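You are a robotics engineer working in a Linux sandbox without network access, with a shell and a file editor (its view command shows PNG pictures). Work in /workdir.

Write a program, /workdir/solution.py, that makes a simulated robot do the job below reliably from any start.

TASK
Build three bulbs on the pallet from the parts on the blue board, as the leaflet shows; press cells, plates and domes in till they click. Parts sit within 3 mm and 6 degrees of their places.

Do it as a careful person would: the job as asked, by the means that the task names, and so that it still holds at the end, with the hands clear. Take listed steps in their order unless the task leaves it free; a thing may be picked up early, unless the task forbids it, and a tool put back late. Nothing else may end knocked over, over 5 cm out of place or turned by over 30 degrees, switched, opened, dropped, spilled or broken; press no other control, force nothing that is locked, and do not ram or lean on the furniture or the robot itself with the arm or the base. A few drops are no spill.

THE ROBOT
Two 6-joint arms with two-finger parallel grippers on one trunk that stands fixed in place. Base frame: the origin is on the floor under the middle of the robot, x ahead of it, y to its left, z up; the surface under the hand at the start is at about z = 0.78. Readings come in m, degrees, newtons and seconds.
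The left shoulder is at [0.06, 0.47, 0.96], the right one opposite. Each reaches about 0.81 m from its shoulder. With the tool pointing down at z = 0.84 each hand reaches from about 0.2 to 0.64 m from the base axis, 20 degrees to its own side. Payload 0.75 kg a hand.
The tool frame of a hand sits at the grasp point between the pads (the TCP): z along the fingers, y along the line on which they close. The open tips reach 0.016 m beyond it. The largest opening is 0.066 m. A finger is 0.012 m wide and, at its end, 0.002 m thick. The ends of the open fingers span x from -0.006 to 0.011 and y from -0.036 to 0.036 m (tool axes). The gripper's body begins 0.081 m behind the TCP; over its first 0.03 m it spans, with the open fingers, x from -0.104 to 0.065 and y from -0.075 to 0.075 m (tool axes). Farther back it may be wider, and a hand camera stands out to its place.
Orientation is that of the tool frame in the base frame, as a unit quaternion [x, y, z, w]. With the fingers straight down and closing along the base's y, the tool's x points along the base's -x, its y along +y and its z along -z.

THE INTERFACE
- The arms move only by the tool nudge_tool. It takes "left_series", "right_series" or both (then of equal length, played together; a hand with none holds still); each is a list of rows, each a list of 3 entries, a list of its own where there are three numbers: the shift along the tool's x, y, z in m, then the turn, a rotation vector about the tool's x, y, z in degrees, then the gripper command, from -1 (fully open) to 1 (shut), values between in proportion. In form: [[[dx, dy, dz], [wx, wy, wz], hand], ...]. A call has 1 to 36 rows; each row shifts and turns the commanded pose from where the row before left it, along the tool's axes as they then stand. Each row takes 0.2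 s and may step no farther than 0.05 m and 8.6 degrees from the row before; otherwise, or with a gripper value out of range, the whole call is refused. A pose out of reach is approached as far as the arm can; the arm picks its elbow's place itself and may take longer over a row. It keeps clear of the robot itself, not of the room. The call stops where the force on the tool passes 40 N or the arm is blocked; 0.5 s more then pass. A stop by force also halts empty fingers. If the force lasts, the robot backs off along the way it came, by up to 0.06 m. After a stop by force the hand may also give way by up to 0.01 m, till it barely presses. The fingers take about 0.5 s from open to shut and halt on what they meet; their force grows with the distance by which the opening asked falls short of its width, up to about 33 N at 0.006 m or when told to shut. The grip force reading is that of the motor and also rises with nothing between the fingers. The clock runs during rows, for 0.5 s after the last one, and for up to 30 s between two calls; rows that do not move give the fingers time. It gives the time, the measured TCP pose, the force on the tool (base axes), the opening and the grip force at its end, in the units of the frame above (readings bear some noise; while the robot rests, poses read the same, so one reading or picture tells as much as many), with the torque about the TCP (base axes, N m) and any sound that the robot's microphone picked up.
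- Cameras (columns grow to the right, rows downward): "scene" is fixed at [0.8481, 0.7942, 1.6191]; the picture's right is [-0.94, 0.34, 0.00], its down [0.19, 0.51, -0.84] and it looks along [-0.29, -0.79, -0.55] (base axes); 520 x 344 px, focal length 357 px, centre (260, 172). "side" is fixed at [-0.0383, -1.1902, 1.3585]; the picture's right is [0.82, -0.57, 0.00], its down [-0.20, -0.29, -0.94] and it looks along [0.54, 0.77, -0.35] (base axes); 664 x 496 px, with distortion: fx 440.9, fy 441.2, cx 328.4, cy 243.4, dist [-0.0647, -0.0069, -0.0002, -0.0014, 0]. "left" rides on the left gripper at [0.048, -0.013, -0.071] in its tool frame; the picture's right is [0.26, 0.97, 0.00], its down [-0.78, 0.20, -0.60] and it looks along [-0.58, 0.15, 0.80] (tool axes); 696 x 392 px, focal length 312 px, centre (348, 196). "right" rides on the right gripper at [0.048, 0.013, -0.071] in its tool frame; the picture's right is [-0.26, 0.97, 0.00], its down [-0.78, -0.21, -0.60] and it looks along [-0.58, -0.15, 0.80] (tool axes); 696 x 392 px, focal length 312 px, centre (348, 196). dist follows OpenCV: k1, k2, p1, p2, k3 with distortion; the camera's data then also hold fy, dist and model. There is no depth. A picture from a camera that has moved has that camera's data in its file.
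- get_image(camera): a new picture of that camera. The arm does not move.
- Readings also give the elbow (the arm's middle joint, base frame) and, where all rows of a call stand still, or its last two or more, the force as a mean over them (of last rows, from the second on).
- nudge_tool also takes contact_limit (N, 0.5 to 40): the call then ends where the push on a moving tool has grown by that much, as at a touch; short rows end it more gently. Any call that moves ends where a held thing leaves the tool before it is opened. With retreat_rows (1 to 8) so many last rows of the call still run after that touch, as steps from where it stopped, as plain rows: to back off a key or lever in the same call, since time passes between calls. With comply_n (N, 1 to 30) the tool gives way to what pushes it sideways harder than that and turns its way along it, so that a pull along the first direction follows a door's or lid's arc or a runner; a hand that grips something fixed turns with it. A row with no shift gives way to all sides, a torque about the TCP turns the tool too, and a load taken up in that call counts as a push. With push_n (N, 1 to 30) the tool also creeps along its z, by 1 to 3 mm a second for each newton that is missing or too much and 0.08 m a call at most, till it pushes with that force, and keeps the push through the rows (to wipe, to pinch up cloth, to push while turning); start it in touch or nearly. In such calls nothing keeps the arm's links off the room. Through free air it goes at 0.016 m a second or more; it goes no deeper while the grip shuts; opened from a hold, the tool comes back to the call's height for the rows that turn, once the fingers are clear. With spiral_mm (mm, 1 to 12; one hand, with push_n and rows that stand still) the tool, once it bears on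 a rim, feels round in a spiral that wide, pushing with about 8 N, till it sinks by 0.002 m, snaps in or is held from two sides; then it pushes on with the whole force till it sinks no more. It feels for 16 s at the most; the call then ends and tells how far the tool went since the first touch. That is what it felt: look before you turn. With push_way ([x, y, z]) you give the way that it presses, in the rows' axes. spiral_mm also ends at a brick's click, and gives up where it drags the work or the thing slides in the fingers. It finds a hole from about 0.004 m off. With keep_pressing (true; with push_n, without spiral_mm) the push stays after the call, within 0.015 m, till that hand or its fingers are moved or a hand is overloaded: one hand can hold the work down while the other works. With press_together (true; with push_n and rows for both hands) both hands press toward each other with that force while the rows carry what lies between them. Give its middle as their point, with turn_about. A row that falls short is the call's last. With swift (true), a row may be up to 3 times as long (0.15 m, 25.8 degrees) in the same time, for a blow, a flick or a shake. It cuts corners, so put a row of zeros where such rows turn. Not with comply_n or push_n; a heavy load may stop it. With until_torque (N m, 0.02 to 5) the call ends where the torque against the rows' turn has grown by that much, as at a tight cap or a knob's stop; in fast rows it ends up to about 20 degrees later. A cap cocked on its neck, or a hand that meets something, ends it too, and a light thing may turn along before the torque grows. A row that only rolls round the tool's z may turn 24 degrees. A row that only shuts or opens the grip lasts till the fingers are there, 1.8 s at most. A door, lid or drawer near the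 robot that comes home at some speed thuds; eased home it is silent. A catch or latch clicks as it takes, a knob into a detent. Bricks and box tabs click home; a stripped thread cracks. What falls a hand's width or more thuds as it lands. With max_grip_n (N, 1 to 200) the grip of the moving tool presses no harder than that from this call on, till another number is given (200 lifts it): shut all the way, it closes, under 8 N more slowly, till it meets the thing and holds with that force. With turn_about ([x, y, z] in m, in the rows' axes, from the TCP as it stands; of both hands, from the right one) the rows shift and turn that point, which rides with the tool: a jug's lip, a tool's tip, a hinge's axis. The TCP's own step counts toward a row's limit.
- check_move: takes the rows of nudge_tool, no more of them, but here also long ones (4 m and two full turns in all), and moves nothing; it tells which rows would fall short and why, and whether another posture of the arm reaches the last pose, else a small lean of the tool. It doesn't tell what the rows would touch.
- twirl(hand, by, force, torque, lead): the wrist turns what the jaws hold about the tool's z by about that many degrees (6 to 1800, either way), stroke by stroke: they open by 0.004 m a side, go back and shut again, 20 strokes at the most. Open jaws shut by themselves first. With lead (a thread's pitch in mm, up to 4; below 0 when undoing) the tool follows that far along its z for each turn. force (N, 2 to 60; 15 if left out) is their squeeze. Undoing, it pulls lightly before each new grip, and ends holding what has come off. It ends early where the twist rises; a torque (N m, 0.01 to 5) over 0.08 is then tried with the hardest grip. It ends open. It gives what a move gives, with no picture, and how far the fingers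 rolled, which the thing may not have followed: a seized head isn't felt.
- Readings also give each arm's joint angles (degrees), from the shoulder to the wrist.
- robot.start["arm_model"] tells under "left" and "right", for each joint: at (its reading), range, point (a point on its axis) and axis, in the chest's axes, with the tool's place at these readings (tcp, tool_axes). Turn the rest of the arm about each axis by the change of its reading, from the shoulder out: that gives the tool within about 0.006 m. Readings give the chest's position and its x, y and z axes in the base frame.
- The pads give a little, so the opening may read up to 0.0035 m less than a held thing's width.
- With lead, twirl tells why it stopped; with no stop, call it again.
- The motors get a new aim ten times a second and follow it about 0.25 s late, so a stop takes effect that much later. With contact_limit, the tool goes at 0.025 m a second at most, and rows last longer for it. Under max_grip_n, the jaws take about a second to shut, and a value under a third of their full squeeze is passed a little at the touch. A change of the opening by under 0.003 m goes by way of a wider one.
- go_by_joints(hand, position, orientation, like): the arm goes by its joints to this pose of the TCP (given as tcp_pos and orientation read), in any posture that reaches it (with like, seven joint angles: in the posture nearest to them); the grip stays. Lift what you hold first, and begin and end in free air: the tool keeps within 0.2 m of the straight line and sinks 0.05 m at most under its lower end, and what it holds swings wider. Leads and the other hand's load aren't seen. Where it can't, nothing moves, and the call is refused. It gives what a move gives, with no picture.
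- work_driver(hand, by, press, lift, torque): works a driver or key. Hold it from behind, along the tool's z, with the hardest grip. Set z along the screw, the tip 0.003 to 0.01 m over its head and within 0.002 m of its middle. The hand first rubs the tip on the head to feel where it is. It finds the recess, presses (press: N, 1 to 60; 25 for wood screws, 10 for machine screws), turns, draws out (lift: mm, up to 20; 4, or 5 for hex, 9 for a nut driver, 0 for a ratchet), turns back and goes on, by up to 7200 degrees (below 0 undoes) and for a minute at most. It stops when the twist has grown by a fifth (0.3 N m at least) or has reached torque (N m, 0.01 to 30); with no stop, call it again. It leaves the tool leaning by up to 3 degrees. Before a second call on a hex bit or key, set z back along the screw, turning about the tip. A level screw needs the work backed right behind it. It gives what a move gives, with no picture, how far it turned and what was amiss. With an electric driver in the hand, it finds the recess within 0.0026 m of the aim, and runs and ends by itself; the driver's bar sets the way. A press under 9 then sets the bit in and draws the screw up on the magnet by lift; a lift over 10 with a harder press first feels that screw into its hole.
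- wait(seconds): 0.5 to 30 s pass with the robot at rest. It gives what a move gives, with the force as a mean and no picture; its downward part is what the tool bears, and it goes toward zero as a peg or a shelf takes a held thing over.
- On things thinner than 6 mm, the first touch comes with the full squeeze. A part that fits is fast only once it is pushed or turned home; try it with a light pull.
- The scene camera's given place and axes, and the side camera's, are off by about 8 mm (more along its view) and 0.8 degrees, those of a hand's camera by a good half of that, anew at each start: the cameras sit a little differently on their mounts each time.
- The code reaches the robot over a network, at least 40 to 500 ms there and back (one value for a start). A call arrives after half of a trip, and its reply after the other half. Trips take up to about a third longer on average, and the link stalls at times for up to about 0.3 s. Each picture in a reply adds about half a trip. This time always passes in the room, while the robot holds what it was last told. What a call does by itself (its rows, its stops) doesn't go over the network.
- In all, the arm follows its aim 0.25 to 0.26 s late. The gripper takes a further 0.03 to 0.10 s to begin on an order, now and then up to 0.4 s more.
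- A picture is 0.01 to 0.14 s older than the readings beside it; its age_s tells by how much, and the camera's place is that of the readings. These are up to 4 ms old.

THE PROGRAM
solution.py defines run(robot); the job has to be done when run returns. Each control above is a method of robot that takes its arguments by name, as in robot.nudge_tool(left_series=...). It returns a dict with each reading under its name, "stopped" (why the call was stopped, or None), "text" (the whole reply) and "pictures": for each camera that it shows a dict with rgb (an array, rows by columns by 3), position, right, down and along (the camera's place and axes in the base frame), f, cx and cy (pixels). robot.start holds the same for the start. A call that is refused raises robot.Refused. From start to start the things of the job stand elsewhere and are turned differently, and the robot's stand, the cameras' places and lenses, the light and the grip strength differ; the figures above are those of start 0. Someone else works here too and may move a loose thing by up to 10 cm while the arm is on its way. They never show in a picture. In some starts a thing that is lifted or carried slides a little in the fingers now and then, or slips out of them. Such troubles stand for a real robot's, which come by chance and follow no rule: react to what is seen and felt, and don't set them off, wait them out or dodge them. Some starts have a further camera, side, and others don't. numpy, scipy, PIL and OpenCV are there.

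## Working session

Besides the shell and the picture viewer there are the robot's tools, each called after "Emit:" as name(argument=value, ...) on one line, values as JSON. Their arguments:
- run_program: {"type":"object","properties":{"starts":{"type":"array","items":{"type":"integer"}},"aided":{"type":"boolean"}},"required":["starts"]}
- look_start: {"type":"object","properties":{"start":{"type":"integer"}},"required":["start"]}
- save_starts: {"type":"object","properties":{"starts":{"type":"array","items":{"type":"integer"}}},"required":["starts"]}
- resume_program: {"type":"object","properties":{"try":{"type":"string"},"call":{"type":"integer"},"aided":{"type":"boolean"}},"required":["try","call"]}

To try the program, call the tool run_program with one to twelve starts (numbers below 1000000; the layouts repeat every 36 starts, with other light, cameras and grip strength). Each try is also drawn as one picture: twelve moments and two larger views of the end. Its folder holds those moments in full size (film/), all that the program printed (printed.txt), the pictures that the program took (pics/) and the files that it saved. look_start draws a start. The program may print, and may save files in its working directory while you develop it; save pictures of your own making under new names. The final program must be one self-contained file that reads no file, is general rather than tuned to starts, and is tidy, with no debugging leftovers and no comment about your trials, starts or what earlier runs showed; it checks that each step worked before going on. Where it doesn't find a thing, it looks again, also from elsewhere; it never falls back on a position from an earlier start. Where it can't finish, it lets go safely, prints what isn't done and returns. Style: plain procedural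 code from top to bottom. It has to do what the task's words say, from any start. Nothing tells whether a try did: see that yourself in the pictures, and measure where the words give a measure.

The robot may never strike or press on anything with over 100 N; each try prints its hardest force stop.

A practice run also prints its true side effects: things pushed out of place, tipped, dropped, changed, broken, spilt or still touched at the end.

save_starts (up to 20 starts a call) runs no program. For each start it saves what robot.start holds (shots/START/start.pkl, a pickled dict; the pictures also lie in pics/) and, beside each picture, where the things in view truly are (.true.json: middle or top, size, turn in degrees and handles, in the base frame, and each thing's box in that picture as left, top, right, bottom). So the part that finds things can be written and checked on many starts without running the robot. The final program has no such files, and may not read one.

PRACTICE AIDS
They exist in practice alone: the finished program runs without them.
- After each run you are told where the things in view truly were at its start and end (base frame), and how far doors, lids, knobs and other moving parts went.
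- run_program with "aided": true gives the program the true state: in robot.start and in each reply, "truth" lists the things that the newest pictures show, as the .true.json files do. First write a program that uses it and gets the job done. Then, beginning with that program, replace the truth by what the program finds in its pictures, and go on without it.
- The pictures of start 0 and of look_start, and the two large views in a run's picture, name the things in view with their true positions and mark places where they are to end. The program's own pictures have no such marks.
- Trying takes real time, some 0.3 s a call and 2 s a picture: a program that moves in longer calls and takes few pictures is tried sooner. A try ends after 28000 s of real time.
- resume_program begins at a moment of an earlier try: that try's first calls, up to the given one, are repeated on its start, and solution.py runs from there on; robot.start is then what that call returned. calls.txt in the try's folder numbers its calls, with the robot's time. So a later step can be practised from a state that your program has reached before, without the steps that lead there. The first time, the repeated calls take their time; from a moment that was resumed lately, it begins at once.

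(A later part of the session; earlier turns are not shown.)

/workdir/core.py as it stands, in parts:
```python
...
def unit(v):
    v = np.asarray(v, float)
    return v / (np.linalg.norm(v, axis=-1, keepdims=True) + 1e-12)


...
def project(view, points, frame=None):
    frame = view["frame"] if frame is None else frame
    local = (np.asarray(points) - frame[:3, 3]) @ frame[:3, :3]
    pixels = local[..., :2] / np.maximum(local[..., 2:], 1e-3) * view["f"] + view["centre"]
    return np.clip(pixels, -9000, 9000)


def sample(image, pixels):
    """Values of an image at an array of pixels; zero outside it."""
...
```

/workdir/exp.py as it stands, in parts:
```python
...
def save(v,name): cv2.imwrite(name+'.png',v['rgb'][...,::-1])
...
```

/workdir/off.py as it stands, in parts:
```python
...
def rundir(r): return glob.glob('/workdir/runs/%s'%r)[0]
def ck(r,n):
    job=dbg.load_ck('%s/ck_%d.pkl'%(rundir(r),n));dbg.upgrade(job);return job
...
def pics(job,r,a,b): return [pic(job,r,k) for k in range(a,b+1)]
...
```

```bash
cd /workdir && X="look pic|trace|settle|bear |grip|picked|refit|STEP" W=165 ./lg 034_start130 133 | sed -n 5,70p
```

```text
    hold pic 41 merit 1.02 seen 92 open 17.0 moved [-0.1 -0.3  0.3  0.3  0.0 -0.2] err [0.2 0.8 0.2] tilt 0.3/0 foot 905
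  PUT cell aim [0.0 0.0] True foot [ 0.3  2.3 13.5] open 17.0
      call 170 nudge_tool {} stopped: None heard: snap
  PRESS cell True
  PLAN left cell w36 lean 15 cost 2.2 from [ 40.0 308.1 788.4] t0 to 0 wrist [392.0  17.5  46.3 -67.8] [528.3  -3.8  59.4  14.1]
    hold pic 43 merit 1.03 seen 80 open 17.0 moved [-0.7  0.0  0.3  0.6  0.0 -0.2] err [-1.0 -0.3  0.6] tilt 0.6/1 foot 827
    hold pic 44 merit 0.91 seen 81 open 17.0 moved [0.0 0.0 0.4 0.0 0.2 0.0] err [-0.6 -0.2  0.2] tilt 0.5/0 foot 900
  PUT cell aim [0.0 0.0] True foot [-0.8  1.4 12.6] open 17.0
      call 196 nudge_tool {} stopped: None heard: snap
  PRESS cell True
  PLAN left cell w36 lean 15 cost 7.7 from [-135.4  226.8  780.5] t0 to [-100.0   80.0  788.0] wrist [319.2  19.2  39.0 -69.3] [445.3   1.6  43.9  -5.3]
    hold pic 46 merit 0.97 seen 79 open 17.0 moved [-0.2  0.1  0.2 -1.1 -0.0  0.3] err [-1.0  1.1  0.7] tilt 1.3/1 foot 819
    hold pic 47 merit 0.99 seen 79 open 17.0 moved [ 0.0 -0.0  0.3 -0.0  0.0  0.0] err [0.5 1.1 0.9] tilt 0.5/1 foot 804
  PUT cell aim [0.0 0.0] True foot [ 0.8 -0.2  0.1] open 17.0
      NEW wired cell [-99.0  79.0 825.0] tilt 0 yaw -70.0
  PLAN right cell w36 lean 15 cost 1.6 from [-99.8  80.4 788.2] t0 to 2 wrist [507.9  -1.9  52.4   7.4] [472.5   6.9  52.4 -25.0]
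    hold pic 50 merit 0.72 seen 83 open 21.3 moved [ 0.4 -0.3 -1.0  1.4 -0.7 -0.4] err [-0.4  0.8  0.4] tilt 1.3/2 foot 828
    hold pic 51 merit 0.72 seen 85 open 21.3 moved [ 0.2  0.1  0.0  0.1  0.3 -0.0] err [-0.4  0.8  0.2] tilt 0.2/0 foot 908
  PUT cell aim [0.0 0.0] False foot [ 0.6 -2.1 18.9] open 21.3
    hold pic 52 merit 0.70 seen 85 open 21.3 moved [-0.1  0.1 -0.0 -0.1 -0.1  0.0] err [-0.8  0.5  0.4] tilt 0.1/0 foot 906
  PUT cell aim [0.0 0.0] False foot [ 0.7  1.0 20.6] open 21.3
    hold pic 53 merit 0.70 seen 85 open 21.3 moved [ 0.6  0.4 -0.1 -0.4  0.6  0.1] err [-0.6  1.0  1.3] tilt 0.9/1 foot 904
  PUT cell aim [1.5 0.0] False foot [ 0.6 -1.6 18.2] open 21.3
    hold pic 54 merit 0.70 seen 85 open 21.3 moved [ 0.1  0.1 -0.1 -0.1  0.1  0.0] err [-0.6  1.0  0.4] tilt 0.3/0 foot 911
  PUT cell aim [-0.8  1.3] True foot [-2.5 -2.0 11.9] open 21.3
      call 286 nudge_tool {} stopped: None heard: snap
  PRESS cell True
  PLAN right plate w26 lean 15 cost 1.5 from [  -2.1 -283.9  789.1] t1 to 1 wrist [324.5 -22.7  33.7  78.4] [534.4  -0.9  61.0   3.4]
    hold pic 56 merit 0.61 seen 62 open 9.0 moved [-0.2  0.7  0.4 -0.9  0.7  0.3] err [ 0.7 -0.8  0.6] tilt 1.9/1 foot 827
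    hold pic 57 merit 0.60 seen 62 open 9.0 moved [-0.0  0.0  0.1  0.1 -0.9 -0.0] err [ 1.3 -0.4  3.6] tilt 0.7/1 foot 903
      call 304 nudge_tool {} stopped: None heard: snap
  PUT plate aim [0.0 0.0] True foot [-0.5 -0.5  0.5] open 9.0
  PLAN left plate w26 lean 15 cost 1.5 from [-89.9 -24.3 796.6] t16 to 0 wrist [532.1  -1.4  51.4  69.9] [527.9   1.1  59.9  -4.2]
    hold pic 59 merit 0.61 seen 65 open 9.0 moved [-0.8  0.3  0.9 -0.0 -0.6  0.0] err [ 0.2 -0.7 -0.1] tilt 15.1/15 foot 827
    hold pic 60 merit 0.64 seen 64 open 9.0 moved [-0.2  0.1  0.1  0.3  0.5 -0.1] err [ 0.8 -0.7  0.4] tilt 0.4/0 foot 911
      call 333 nudge_tool {} stopped: None heard: snap
  PUT plate aim [0.0 0.0] True foot [ 0.5 -0.9  0.2] open 9.0
  PLAN right plate w26 lean 0 cost 0.3 from [-103.0 -181.0  788.8] t1 to 2 wrist [331.3  -0.2  40.0   2.6] [525.3   0.0  75.2  -4.4]
    hold pic 62 merit 0.70 seen 56 open 9.0 moved [ 0.4 -0.6  0.7  0.6  0.3 -0.0] err [-0.2 -0.3 -0.1] tilt 0.3/0 foot 827
    hold pic 63 merit 0.70 seen 56 open 9.0 moved [ 0.0 -0.0 -0.0 -0.2  0.0  0.0] err [-0.4 -0.1  0.3] tilt 0.6/0 foot 904
      call 361 nudge_tool {} stopped: None heard: snap
  PUT plate aim [0.0 0.0] True foot [0.3 0.7 0.4] open 9.0
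  PLAN right dome w66 lean 15 cost 0.9 from [ 110.0 -274.0  788.7] t1 to 1 wrist [405.4   4.3  33.3 -15.6] [535.2  -0.9  62.7   3.4]
    hold pic 65 merit 0.58 seen 69 open 60.6 moved [-0.5 -0.2  1.1  0.0 -0.1 -0.0] err [ 0.6  0.5 -0.7] tilt 1.5/0 foot 828
    hold pic 66 merit 0.41 seen 69 open 59.8 moved [-0.0  0.2  0.9  0.0 -0.0 -0.0] err [ 0.3 -0.3  0.6] tilt 0.8/2 foot 905
      call 383 nudge_tool {} stopped: None heard: snap
  PUT dome aim [0.0 0.0] True foot [-1.0 -0.1 -0.8] open 59.8
  PLAN right dome w66 lean 30 cost 2.5 from [ 130.9 -383.4  784.7] t8 to 0 wrist [406.8 -30.8  38.0  81.4] [549.8   5.1  48.5 -10.1]
    hold pic 68 merit 0.62 seen 75 open 60.6 moved [-1.5  0.4  1.5  0.1 -0.3 -0.0] err [ 1.4 -1.1 -0.0] tilt 6.9/8 foot 818
    hold pic 69 merit 0.48 seen 74 open 60.6 moved [ 0.1 -0.1 -0.0  0.0 -0.2 -0.0] err [0.9 0.8 1.2] tilt 1.1/4 foot 904
      call 410 nudge_tool {} stopped: None heard: snap
  PUT dome aim [0.0 0.0] True foot [-2.5  0.7 -0.4] open 60.5
  PLAN right dome w66 lean 0 cost 0.5 from [ -22.8 -395.6  785.8] t9 to 2 wrist [304.0  14.9  39.4  30.6] [529.0  -0.0  77.4  -4.4]
      NEW white housing [ 59.0  98.0 855.0] tilt 9 yaw 71.0
      NEW light plate [ 61.0 104.0 892.0] tilt 9 yaw -96.0
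      NEW opal dome [ 62.0 107.0 908.0] tilt 9 yaw -129.0
    hold pic 71 merit 0.54 seen 65 open 61.1 moved [-0.8 -0.1  0.7 -0.0 -0.0 -0.0] err [ 0.2  0.1 -0.3] tilt 8.0/9 foot 818
    hold pic 72 merit 0.53 seen 66 open 61.1 moved [-0.2 -0.1  0.2  0.0 -0.0 -0.0] err [-0.0 -0.6 -0.4] tilt 1.3/1 foot 911
      call 430 nudge_tool {} stopped: None heard: snap
  PUT dome aim [0.0 0.0] True foot [-0.3 -0.4 -1.0] open 61.1
```

```bash
cd /workdir && X="XXX" W=200 ./lg 034_start109 153 153; X="look pic|trace|settle|bear |grip|picked|refit|hold|CLOSE|onseat" W=125 ./lg 034_start109 187 | sed -n 1,30p
```

```text
STEP call 153 t 402 cpu 47
  PLAN right plate w26 lean 45 cost 16.0 from [-54.0 -21.3 796.9] t17 to [  -0.0 -150.0  788.0] wrist [394.3  47.1  26.5 -62.7] [392.6 -57.5  56.9 132.7]
    look pic 47 call 156 marks (77, 122) shift [0.2 0.5 0.0]
    refit plate True merit 1.01 moved [ 0.1  0.1 -0.0 -0.3  0.1  0.0] foot [-53.9 -21.2 796.8] err [-0.4  0.4  1.0] tilt 17.2/16 foot 785
    trace 17.8,-0.8,-38.8 9.4,5.9,-15.3 4.5,2.4,-5.3 0.5,-0.7,-0.8
    settle True 3 calls miss [ 0.9 -0.0 -0.8  0.4  0.1  0.3] z 803.4
    grip 8.8
    look pic 48 call 162 marks (58, 65) shift [0.1 0.2 0.0]
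    hold pic 48 merit 0.58 seen 72 open 8.8 moved [-0.1  0.8  0.7 -0.2  0.2  0.2] err [-0.0  1.0 -0.3] tilt 17.2/16 foot 824
  picked True
    look pic 49 call 165 marks (36, 110) shift [-0.5  0.6 -0.1]
    hold pic 49 merit 0.57 seen 73 open 8.8 moved [ 0.1 -0.1  0.2 -0.1 -0.0  0.1] err [ 1.5 -1.5  1.2] tilt 1.4/1 foot 807
    trace -2.7,-2.6,-16.7 -1.8,-0.7,-8.1 -1.7,0.8,-4.9 -1.9,0.9,-3.3 -2.3,0.6,-3.2 -2.6,0.5,-3.3
    settle False 5 calls miss [-2.4 -1.2 -3.3  0.1  0.9  0.3] z 795.3
    trace -2.6,0.5,-7.8 -3.3,0.4,-6.8 -4.0,-0.3,-6.5
    settle False 2 calls miss [-3.0 -2.7 -6.5  0.0  1.5  0.7] z 794.0
  PUT plate aim [0.0 0.0] False foot [3.0 2.7 6.0] open 9.9
    look pic 50 call 174 marks (37, 100) shift [-0.0  0.1  0.0]
    hold pic 50 merit 0.62 seen 64 open 8.8 moved [ -2.0   0.2   0.2  -0.3 -10.5   0.4] err [ 0.6 -0.7  0.5] tilt 9.2/11 foot 788
    trace 4.3,-1.7,-5.1 3.5,-0.2,-0.8 3.5,-0.1,0.3 2.9,0.5,2.0 1.7,1.0,1.5 -0.5,1.6,1.2 -0.8,1.6,0.8
    settle True 6 calls miss [-1.6  0.8  0.8  1.2  1.8  0.6] z 791.2
    trace -0.8,1.6,-3.7 -1.0,0.8,-2.8 -1.0,0.6,-2.5 -1.3,0.4,-1.8
    settle True 3 calls miss [-1.2 -0.5 -1.8  1.1  1.3  0.5] z 789.3
  PUT plate aim [0.0 0.0] True foot [1.2 0.5 1.3] open 9.0
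      NEW light plate [   0.0 -148.0  795.0] tilt 0 yaw 99.0
      NEW bulb pallet [ 61.0   1.0 816.0] tilt 0 yaw -89.0
    look pic 51 call 186 marks (34, 137) shift [-0.1 -0.1  0.0]
    refit plate True merit 0.89 moved [ 0.3  2.1 -0.1  0.5  0.5  0.0] foot [   0.3 -147.9  787.9] err [0.4 0.0 0.4] tilt 0.7/0 foot 788
STEP call 221 t 566 cpu 129
  PLAN right housing w2 lean 0 cost 0.1 from [ 63.4 -92.9 813.5] t0 to 2 wrist [518.1   0.4  71.6  -4.4] [514.2   0.0  71.2  
  PUT housing aim [0.0 0.0] True foot [-0.4  1.9  2.8] open 36.6
STEP call 262 t 712 cpu 151
  PLAN right housing w2 lean 0 cost 0.1 from [ 63.4 -93.8 813.7] t0 to 2 wrist [518.6  -0.0  71.9  -4.1] [514.1   0.0  71.2  
  PUT housing aim [0.0 0.0] False foot [ 2.2  1.9 10.1] open 37.4
  PUT housing aim [0.0 0.0] False foot [-2.7  1.8  6.6] open 40.8
STEP call 305 t 881 cpu 188
  SURVEY
stock h [ 62 -94] t0 m0.76 | c [-40  45] t0 m1.05 | c [-22 159] t0 m0.98 | c [-131  158] t1 m0.88 | p [   0 -148] t0 m1.07 | 
STEP call 347 t 985 cpu 207
  PLAN right housing w2 lean 0 cost 0.0 from [ 62.4 -93.5 814.0] t0 to 2 wrist [516.1  -0.0  71.3  -4.0] [513.5   0.0  71.1  
  PUT housing aim [0.0 0.0] False foot [0.3 0.2 9.5] open 38.2
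  PUT housing aim [0.0 0.0] False foot [ 0.7  0.5 11.6] open 40.1
STEP call 396 t 1121 cpu 212
  SURVEY
stock h [ 59 -96] t14 m0.85 | c [-40  45] t0 m1.04 | c [-22 159] t0 m1.04 | c [-131  159] t0 m0.82 | p [   0 -148] t0 m1.07 |
STEP call 438 t 1236 cpu 225
  PLAN right housing w2 lean 0 cost 0.1 from [ 66.1 -91.7 821.1] t14 to 2 wrist [460.6  -2.4  50.7  13.0] [513.4   0.0  71.1 
  PUT housing aim [0.0 0.0] True foot [ 1.6 -1.1  2.4] open 38.1
STEP call 470 t 1328 cpu 229
  PLAN right housing w2 lean 0 cost 0.1 from [ 62.1 -93.5 813.7] t0 to 2 wrist [517.7   0.2  71.8  -4.1] [513.8   0.0  71.2  
  PUT housing aim [0.0 0.0] True foot [ 1.1 -2.0  2.5] open 35.7
STEP call 501 t 1406 cpu 234
  PLAN right housing w2 lean 0 cost 0.0 from [ 63.3 -93.4 813.6] t1 to 2 wrist [516.5  -0.2  71.1  -3.9] [513.9  -0.0  71.2  
  PUT housing aim [0.0 0.0] False foot [1.7 0.7 9.7] open 35.9
  PUT housing aim [0.0 0.0] False foot [ 0.7  0.2 10.2] open 37.6
  PUT housing aim [1.5 0.0] False foot [2.4 0.7 9.2] open 39.4
  PUT housing aim [-0.8  1.3] False foot [ 0.5  0.7 10.6] open 40.8
  PUT housing aim [-0.8 -1.3] True foot [ 0.7 -2.2  2.3] open 43.3
```

```bash
cd /workdir && X="look pic|trace|settle|bear |grip|picked|onseat|hold" W=175 ./lg 034_start120; X="look pic|trace|bear |grip|picked|onseat" W=175 ./lg 034_start112 0 260
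```

```text
board [ 375.0 -150.0    0.0]
  calibrate True [ 2.9 -0.1  0.2 -3.1  2.7 -2.4]
  calibrate True [ 1.6 -0.2  0.2  1.4 -0.6  1.2]
stock h [ 33 265] t0 m0.99 | h [-80 416] t73 m0.97 | h [204 325] t0 m0.80 | c [-87 209] t0 m1.02 | c [-13   8] t0 m1.01 | c [ 56 348] t0 m0.97 | p [ 155 -334] t0 m1.03 | p [-9
STEP call 48 t 96 cpu 21
  PLAN left housing w2 lean 30 cost 2.7 from [203.5 325.4 781.1] t0 to 0 wrist [501.1  16.0  34.9 -29.2] [553.3  -3.6  45.6   7.0]
      NEW white housing [256.0 413.0 816.0] tilt 0 yaw -157.0
    refit housing False merit 0.80 moved [0.0 0.0 0.0 0.0 0.0 0.0] foot [203.5 325.4 781.1] err [-52.5 -87.7   1.0] tilt 0.1/0 foot 780
STEP call 51 t 123 cpu 24
  SURVEY
stock h [ 33 265] t0 m1.00 | h [-80 416] t73 m0.99 | c [-13   8] t0 m1.06 | c [-87 209] t0 m1.04 | c [ 55 348] t1 m0.99 | p [ 155 -334] t0 m1.05 | p [-115 -111] t16 m1.01 | p 
  CLOSE [ 58.0  95.0 848.9] from pic 44
  CLOSE [ 58.0   0.0 848.9] from pic 47
  CLOSE [ 58.0 -95.0 848.9] from pic 50
stock h [ 33 265] t0 m1.00 | h [-80 416] t73 m0.99 | c [-13   8] t0 m1.05 | c [-87 209] t0 m1.04 | c [ 55 348] t1 m0.99 | p [ 155 -334] t0 m1.05 | p [-115 -111] t16 m1.01 | p 
STEP call 112 t 259 cpu 47
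  PLAN left housing w2 lean 30 cost 2.9 from [ 33.1 264.8 788.5] t0 to 0 wrist [419.2  34.7  33.2 -64.8] [553.6  -3.6  45.7   7.0]
    refit housing True merit 1.02 moved [ 0.1  0.2  0.0  0.1 -0.1  0.0] foot [ 33.2 265.0 788.5] err [ 0.0 -0.0  0.5] tilt 0.2/0 foot 788
  PUT housing aim [0.0 0.0] False foot [-0.0 -0.7  8.8] open 35.4
  PUT housing aim [0.0 0.0] True foot [-0.5  0.7  1.0] open 36.2
STEP call 151 t 357 cpu 50
  PLAN left housing w64 lean 65 cost 11.3 from [-68.0 383.3 793.4] t73 to [-20.0  80.0 788.0] wrist [ 302.1  -22.9   42.8 -128.7] [ 504.4   84.1   54.8 -120.4]
    refit housing True merit 1.00 moved [ 0.0  0.0  0.2 -0.1 -0.0 -0.0] foot [-68.0 383.3 793.6] err [ 0.3 -0.5  1.3] tilt 72.6/73 foot 756
  PUT housing aim [0.0 0.0] True foot [ 0.2  1.8 -1.4] open 43.2
      NEW white housing [-15.0  79.0 824.0] tilt 0 yaw 147.0
    refit housing False merit 0.00 moved [0.0 0.0 0.0 0.0 0.0 0.0] foot [-20.0  80.0 788.0] err [-5.0  1.0 -0.0] tilt 0.0/0 foot 788
STEP call 171 t 411 cpu 61
  SURVEY
stock h [-15  79] t0 m0.99 | h [168 231] t60 m0.47 | c [ 56 348] t0 m0.94 | c [-87 209] t1 m0.91 | c [-12   8] t0 m0.79 | p [ 155 -334] t0 m1.04 | p [-115 -111] t16 m1.01 | p 
  CLOSE [168.3 231.0 802.2] from pic 82
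  CLOSE [ 58.0   0.0 848.9] from pic 85
  CLOSE [ 58.0 -95.0 848.9] from pic 88
stock h [-15  79] t0 m1.01 | c [ 56 348] t0 m0.96 | c [-87 209] t1 m0.91 | c [-13   8] t0 m0.83 | p [ 155 -334] t0 m1.05 | p [-115 -111] t16 m1.01 | p [-94 -20] t14 m1.01 | d 
STEP call 233 t 586 cpu 167
  PLAN right housing w2 lean 0 cost 0.0 from [-15.1  79.2 788.4] t0 to 2 wrist [513.0  -0.0  68.2  -6.9] [456.7  -0.0  63.8   1.1]
    refit housing True merit 1.01 moved [-0.0  0.1  0.0  0.1 -0.1  0.0] foot [-15.1  79.3 788.4] err [-0.2  0.2  0.4] tilt 0.2/0 foot 788
  PUT housing aim [0.0 0.0] True foot [-0.4 -0.6  1.0] open 38.6
STEP call 256 t 671 cpu 172
  SURVEY
board [ 375.0 -150.0    0.0]
  calibrate True [ 0.5  0.6 -0.2  5.1  1.2 -6.9]
  calibrate True [ 3.0 -0.2 -0.0 -3.6 -0.0  0.3]
stock h [-82 345] t0 m0.98 | h [ 84 425] t73 m0.96 | h [-28 104] t73 m0.92 | c [149 -24] t42 m1.09 | c [-27 236] t1 m0.97 | c [-77 235] t0 m0.93 | p [ -70 -130] t0 m1.03 | p [
STEP call 48 t 92 cpu 19
  PLAN right cell w36 lean -60 cost 14.2 from [127.5 -29.7 785.4] t42 to [  10.0 -360.0  788.0] wrist [ 512.9  -16.1   51.8 -144.6] [490.0  21.9 108.7  19.9]
    refit cell True merit 1.17 moved [-0.1  0.1  0.2  0.5  0.2 -0.5] foot [127.4 -29.6 785.6] err [-0.6 -1.0  0.2] tilt 41.7/42 foot 776
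    settle True 8 calls miss [ 1.0  0.1 -0.2  0.4 -0.6  0.0] z 827.7
    hold pic 24 merit 0.72 seen 69 open 22.0 moved [-2.7  0.9  1.1  0.1 -0.9  0.2] err [-2.2 -1.2 -1.3] tilt 43.1/42 foot 814
    hold pic 25 merit 0.99 seen 68 open 21.8 moved [-0.1 -0.4  0.3  0.7 -0.0  1.2] err [-1.0  2.4 -1.2] tilt 1.3/1 foot 807
    settle True 2 calls miss [-0.0 -0.9 -0.8  0.3  0.2 -0.1] z 792.8
    settle True 1 calls miss [-0.5 -0.3 -0.8  0.4  0.5 -0.2] z 788.3
  PUT cell aim [0.0 0.0] True foot [0.5 0.3 0.3] open 21.8
      NEW wired cell [  11.0 -362.0  825.0] tilt 0 yaw -140.0
    refit cell True merit 1.07 moved [ 1.7 -0.7  0.1 -0.0  0.1 -0.0] foot [  11.7 -360.7  788.1] err [0.8 1.3 0.1] tilt 0.1/0 foot 788
STEP call 70 t 158 cpu 27
  PLAN left housing w2 lean 30 cost 3.0 from [-82.1 344.6 788.8] t0 to 0 wrist [309.4  46.1  38.0 -99.2] [551.0  -4.5  45.3   8.7]
    refit housing True merit 0.99 moved [-0.3  0.4 -0.1  0.2  0.2 -0.0] foot [-82.4 345.0 788.8] err [-0.2 -0.1  0.7] tilt 0.4/0 foot 788
    settle True 4 calls miss [ 0.2 -0.4  0.0 -0.2  0.4 -0.2] z 841.7
    hold pic 28 merit 0.76 seen 138 open 32.2 moved [ 0.5 -0.8  1.2  0.6 -0.4 -0.4] err [-0.1 -0.4  0.3] tilt 0.8/1 foot 828
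    hold pic 29 merit 0.60 seen 142 open 33.6 moved [ 0.5  0.1  0.3 -0.0 -0.3  0.0] err [-0.1 -1.5  0.6] tilt 1.6/2 foot 849
    settle True 10 calls miss [-0.6 -1.0  0.1 -0.5 -0.1  0.0] z 825.9
    settle True 1 calls miss [-0.0  1.6 -3.9 -0.0 -0.2  0.3] z 818.9
  PUT housing aim [0.0 0.0] True foot [-1.0  0.7  2.0] open 34.8
STEP call 100 t 223 cpu 31
  PLAN left housing w2 lean -20 cost 11.2 from [ 82.4 390.2 792.3] t73 to [-100.0  140.0  788.0] wrist [397.7 -66.2  61.3 142.7] [518.9  21.6  68.5  83.0]
    refit housing True merit 0.84 moved [ 1.1  0.2 -0.2  0.8 -0.1  0.1] foot [ 83.5 390.5 792.1] err [ 1.7 -0.3  0.9] tilt 72.5/73 foot 747
    settle True 9 calls miss [ 1.2  0.7  0.1  0.2 -0.5  0.3] z 801.9
    hold pic 32 merit 0.20 seen 124 open 44.6 moved [0.0 0.0 0.0 0.0 0.0 0.0] err [5.2 9.6 4.3] tilt 72.5/73 foot 785
    hold pic 33 merit 0.23 seen 122 open 44.8 moved [0.0 0.0 0.0 0.0 0.0 0.0] err [-0.3 -4.3 10.0] tilt 1.1/5 foot 795
    settle False 4 calls miss [-2.6  0.9 -6.7  0.4  0.7  0.1] z 798.7
    settle False 2 calls miss [ -3.1   2.4 -10.9   1.1   1.0   0.1] z 798.4
  PUT housing aim [0.0 0.0] False foot [ 3.1 -2.4 10.4] open 44.8
    hold pic 34 merit 0.37 seen 127 open 45.0 moved [0.0 0.0 0.0 0.0 0.0 0.0] err [-0.1 -4.6 10.3] tilt 0.9/6 foot 784
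    settle False 2 calls miss [ 2.1 -0.1 -6.7  0.2 -0.0  0.1] z 798.7
    settle False 2 calls miss [ -0.9   2.7 -10.9   0.6   1.0   0.5] z 798.4
  PUT housing aim [0.0 0.0] False foot [ 0.9 -2.7 10.4] open 44.8
    hold pic 35 merit 0.28 seen 123 open 45.2 moved [0.0 0.0 0.0 0.0 0.0 0.0] err [ 0.9 -3.5  9.8] tilt 0.9/4 foot 785
    settle False 2 calls miss [-2.8  5.6 -6.8  0.9  0.7 -0.1] z 798.8
    settle False 2 calls miss [ -2.4   4.7 -11.0   0.5   0.8  -0.2] z 798.5
  PUT housing aim [1.5 0.0] False foot [ 3.9 -4.7 10.5] open 45.2
STEP call 146 t 331 cpu 37
  SURVEY
      NEW white housing [-152.0  117.0  801.0] tilt 78 yaw 144.0
stock h [-28 104] t73 m1.00 | h [-152  117] t77 m0.71 | c [-77 234] t1 m0.97 | c [-27 236] t0 m0.97 | c [  12 -361] t0 m0.96 | p [ -70 -130] t0 m1.04 | p [-105  -35] t16 m1.03
  CLOSE [-151.8  117.5  802.3] from pic 56
  CLOSE [ 58.0   0.0 848.9] from pic 59
  CLOSE [ 58.0 -95.0 848.9] from pic 62
stock h [-28 104] t73 m1.07 | c [  12 -361] t0 m1.01 | c [-27 236] t1 m0.98 | c [-77 235] t0 m0.95 | p [ -70 -130] t0 m1.03 | p [-105  -35] t16 m1.01 | p [ -12 -416] t1 m0.95 
STEP call 207 t 489 cpu 143
  PLAN right housing w64 lean 75 cost 13.8 from [-55.3  82.8 800.5] t73 to 2 wrist [561.0 -25.8  86.7  40.9] [ 329.3 -100.1   69.2  155.6]
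    refit housing True merit 1.04 moved [ 0.1 -0.1 -0.2  0.0 -0.2  0.2] foot [-55.1  82.7 800.3] err [-0.2  0.1  0.8] tilt 73.0/73 foot 764
    settle True 6 calls miss [-0.6  0.5  0.7  0.2 -0.0  0.1] z 810.1
    hold pic 66 merit 0.92 seen 89 open 46.4 moved [-2.2 -0.4 -1.3 -0.0  2.5  0.0] err [0.5 0.9 0.0] tilt 75.7/76 foot 802
    hold pic 67 merit 0.27 seen 76 open 46.4 moved [0.0 0.0 0.0 0.0 0.0 0.0] err [ 0.9 -0.4  0.6] tilt 0.5/1 foot 865
    settle True 3 calls miss [ 0.1 -0.7 -1.4 -0.7 -0.6 -0.5] z 827.4
    settle True 1 calls miss [-0.1  0.1 -2.6 -0.6 -0.4 -0.4] z 817.6
  PUT housing aim [0.0 0.0] True foot [-1.2 -1.0  1.9] open 46.2
  CLOSE [ 58.0 -95.0 848.9] from pic 69
STEP call 234 t 578 cpu 157
  SURVEY
stock h [-152  118] t78 m0.85 | c [-77 235] t1 m1.04 | c [-27 236] t0 m1.01 | c [  12 -361] t0 m1.00 | p [ -70 -130] t0 m1.05 | p [-105  -35] t16 m1.03 | p [ -12 -416] t1 m1.0
```

View /workdir/runs/034_start120/film.png

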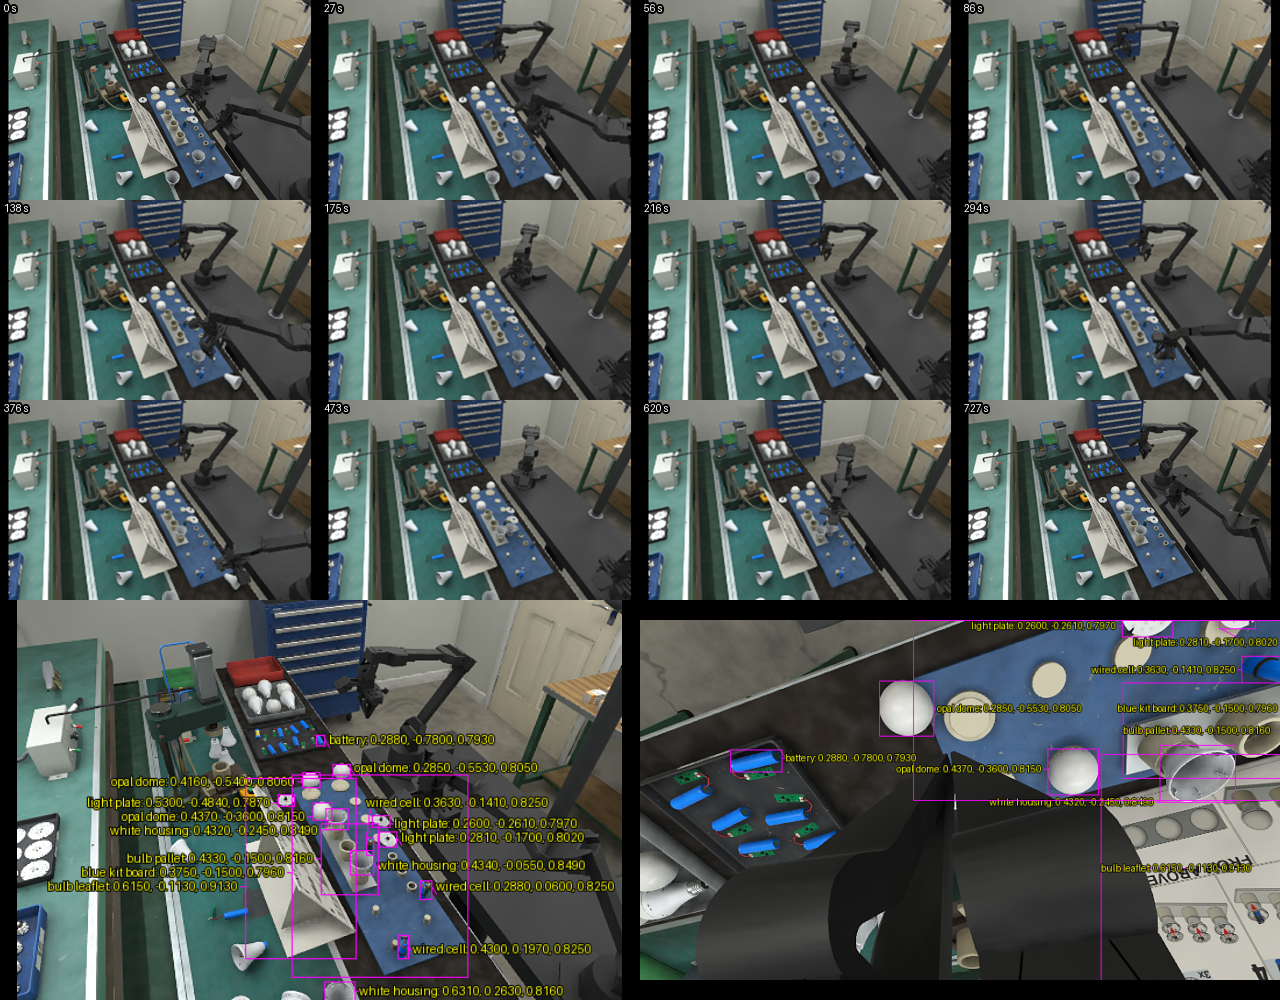

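```bash
cd /workdir; export OMP_NUM_THREADS=1; cat > t.py <<'E'
from off import *
out=[]
for r,n,a,b in (('034_start120',112,24,43),('034_start115',None,1,21),('034_start116',None,1,21)):
    n=n or min(int(f.split('_')[-1][:-4]) for f in glob.glob(rundir(r)+'/ck_*.pkl'))
    job=ck(r,n);V=pics(job,r,a,b)
    xs,ys=np.meshgrid(np.arange(.55,-.3,-.002),np.arange(.8,-.8,-.002),indexing='ij');G=np.stack([xs,ys,0*xs+.785],-1)
    best=np.zeros(xs.shape);im=np.zeros(xs.shape+(3,),np.uint8)
    for v in V:
        u=project(v,G);d=G-v['frame'][:3,3];w=sample(v['free'],u)*(d@v['frame'][:3,2]>0)*(-unit(d)[...,2])
        m=w>best;im[m]=sample(v['rgb'],u)[m];best=np.maximum(best,w)
    for x in np.arange(-.2,.55,.1): cv2.putText(im,'%.1f'%x,(0,int((.55-x)/.002)),0,.4,(255,255,0));im[int((.55-x)/.002),::6]=(255,255,0)
    for y in np.arange(-.7,.75,.1): cv2.putText(im,'%.1f'%y,(int((.8-y)/.002),10),0,.35,(255,255,0));im[::6,int((.8-y)/.002)]=(255,255,0)
    out.append(im)
Image.fromarray(np.vstack(out)).save('a.png')
E
python3 t.py
```

```text
(no output)
```

View /workdir/v/a.png

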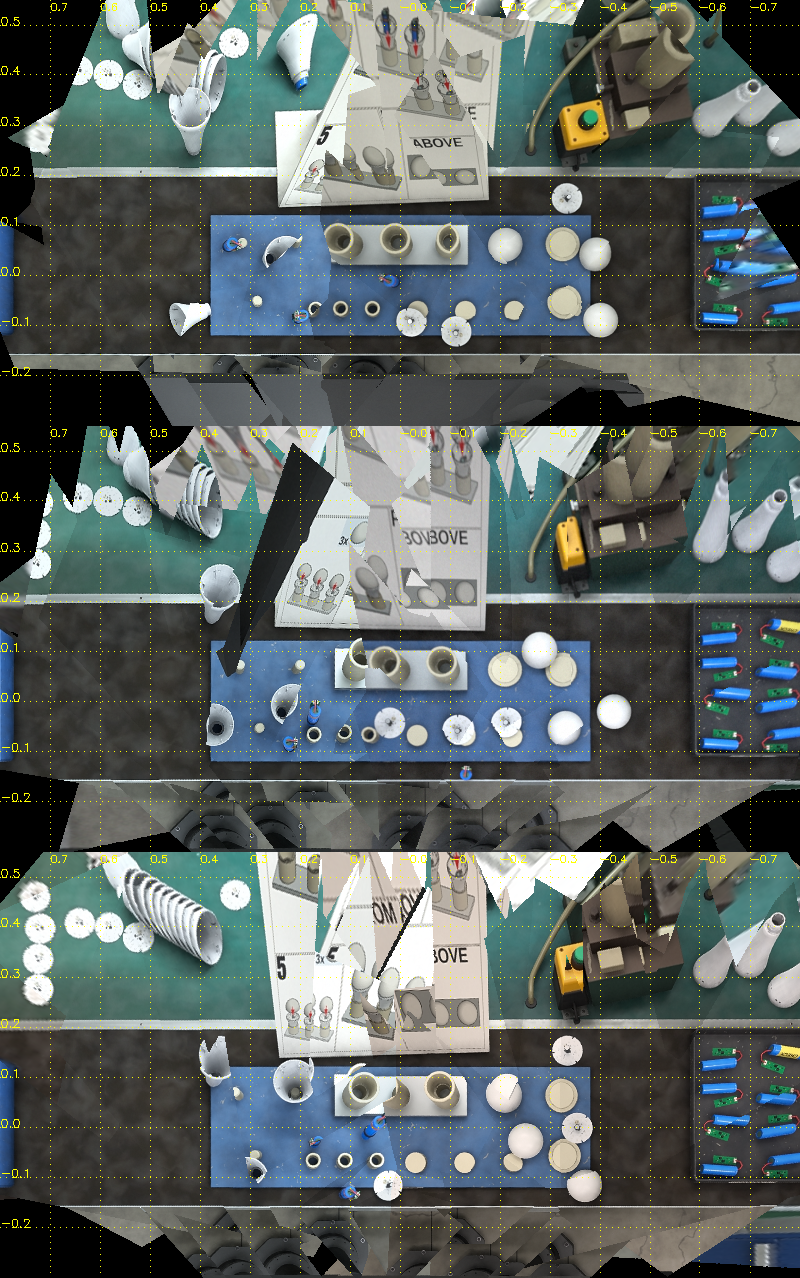

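```bash
cd /workdir; ls; wc -l src/*.py dbg.py off.py
```

```text
__pycache__
bench.py
build.sh
cellcal.py
core.py
data.py
dbg.py
det.py
dev.py
dfit.py
exp.py
exp2.py
fing.py
fing2.py
fits.pkl
fx.npy
fx2.npy
geo.py
kin.pkl
kin.py
kin2.py
lg
lm.py
lm2.pkl
lm2.py
lmx.npy
mont.py
off.py
pics
pl.py
plot.py
rect.py
runs
shots
solution.py
src
start0
t.py
t1.py
tab.py
v
  359 src/1_base.py
  306 src/2_cam.py
  379 src/3_parts.py
  235 src/4_plan.py
  213 src/5_go.py
  205 src/6_do.py
   41 src/7_run.py
  144 dbg.py
   36 off.py
 1918 total
```

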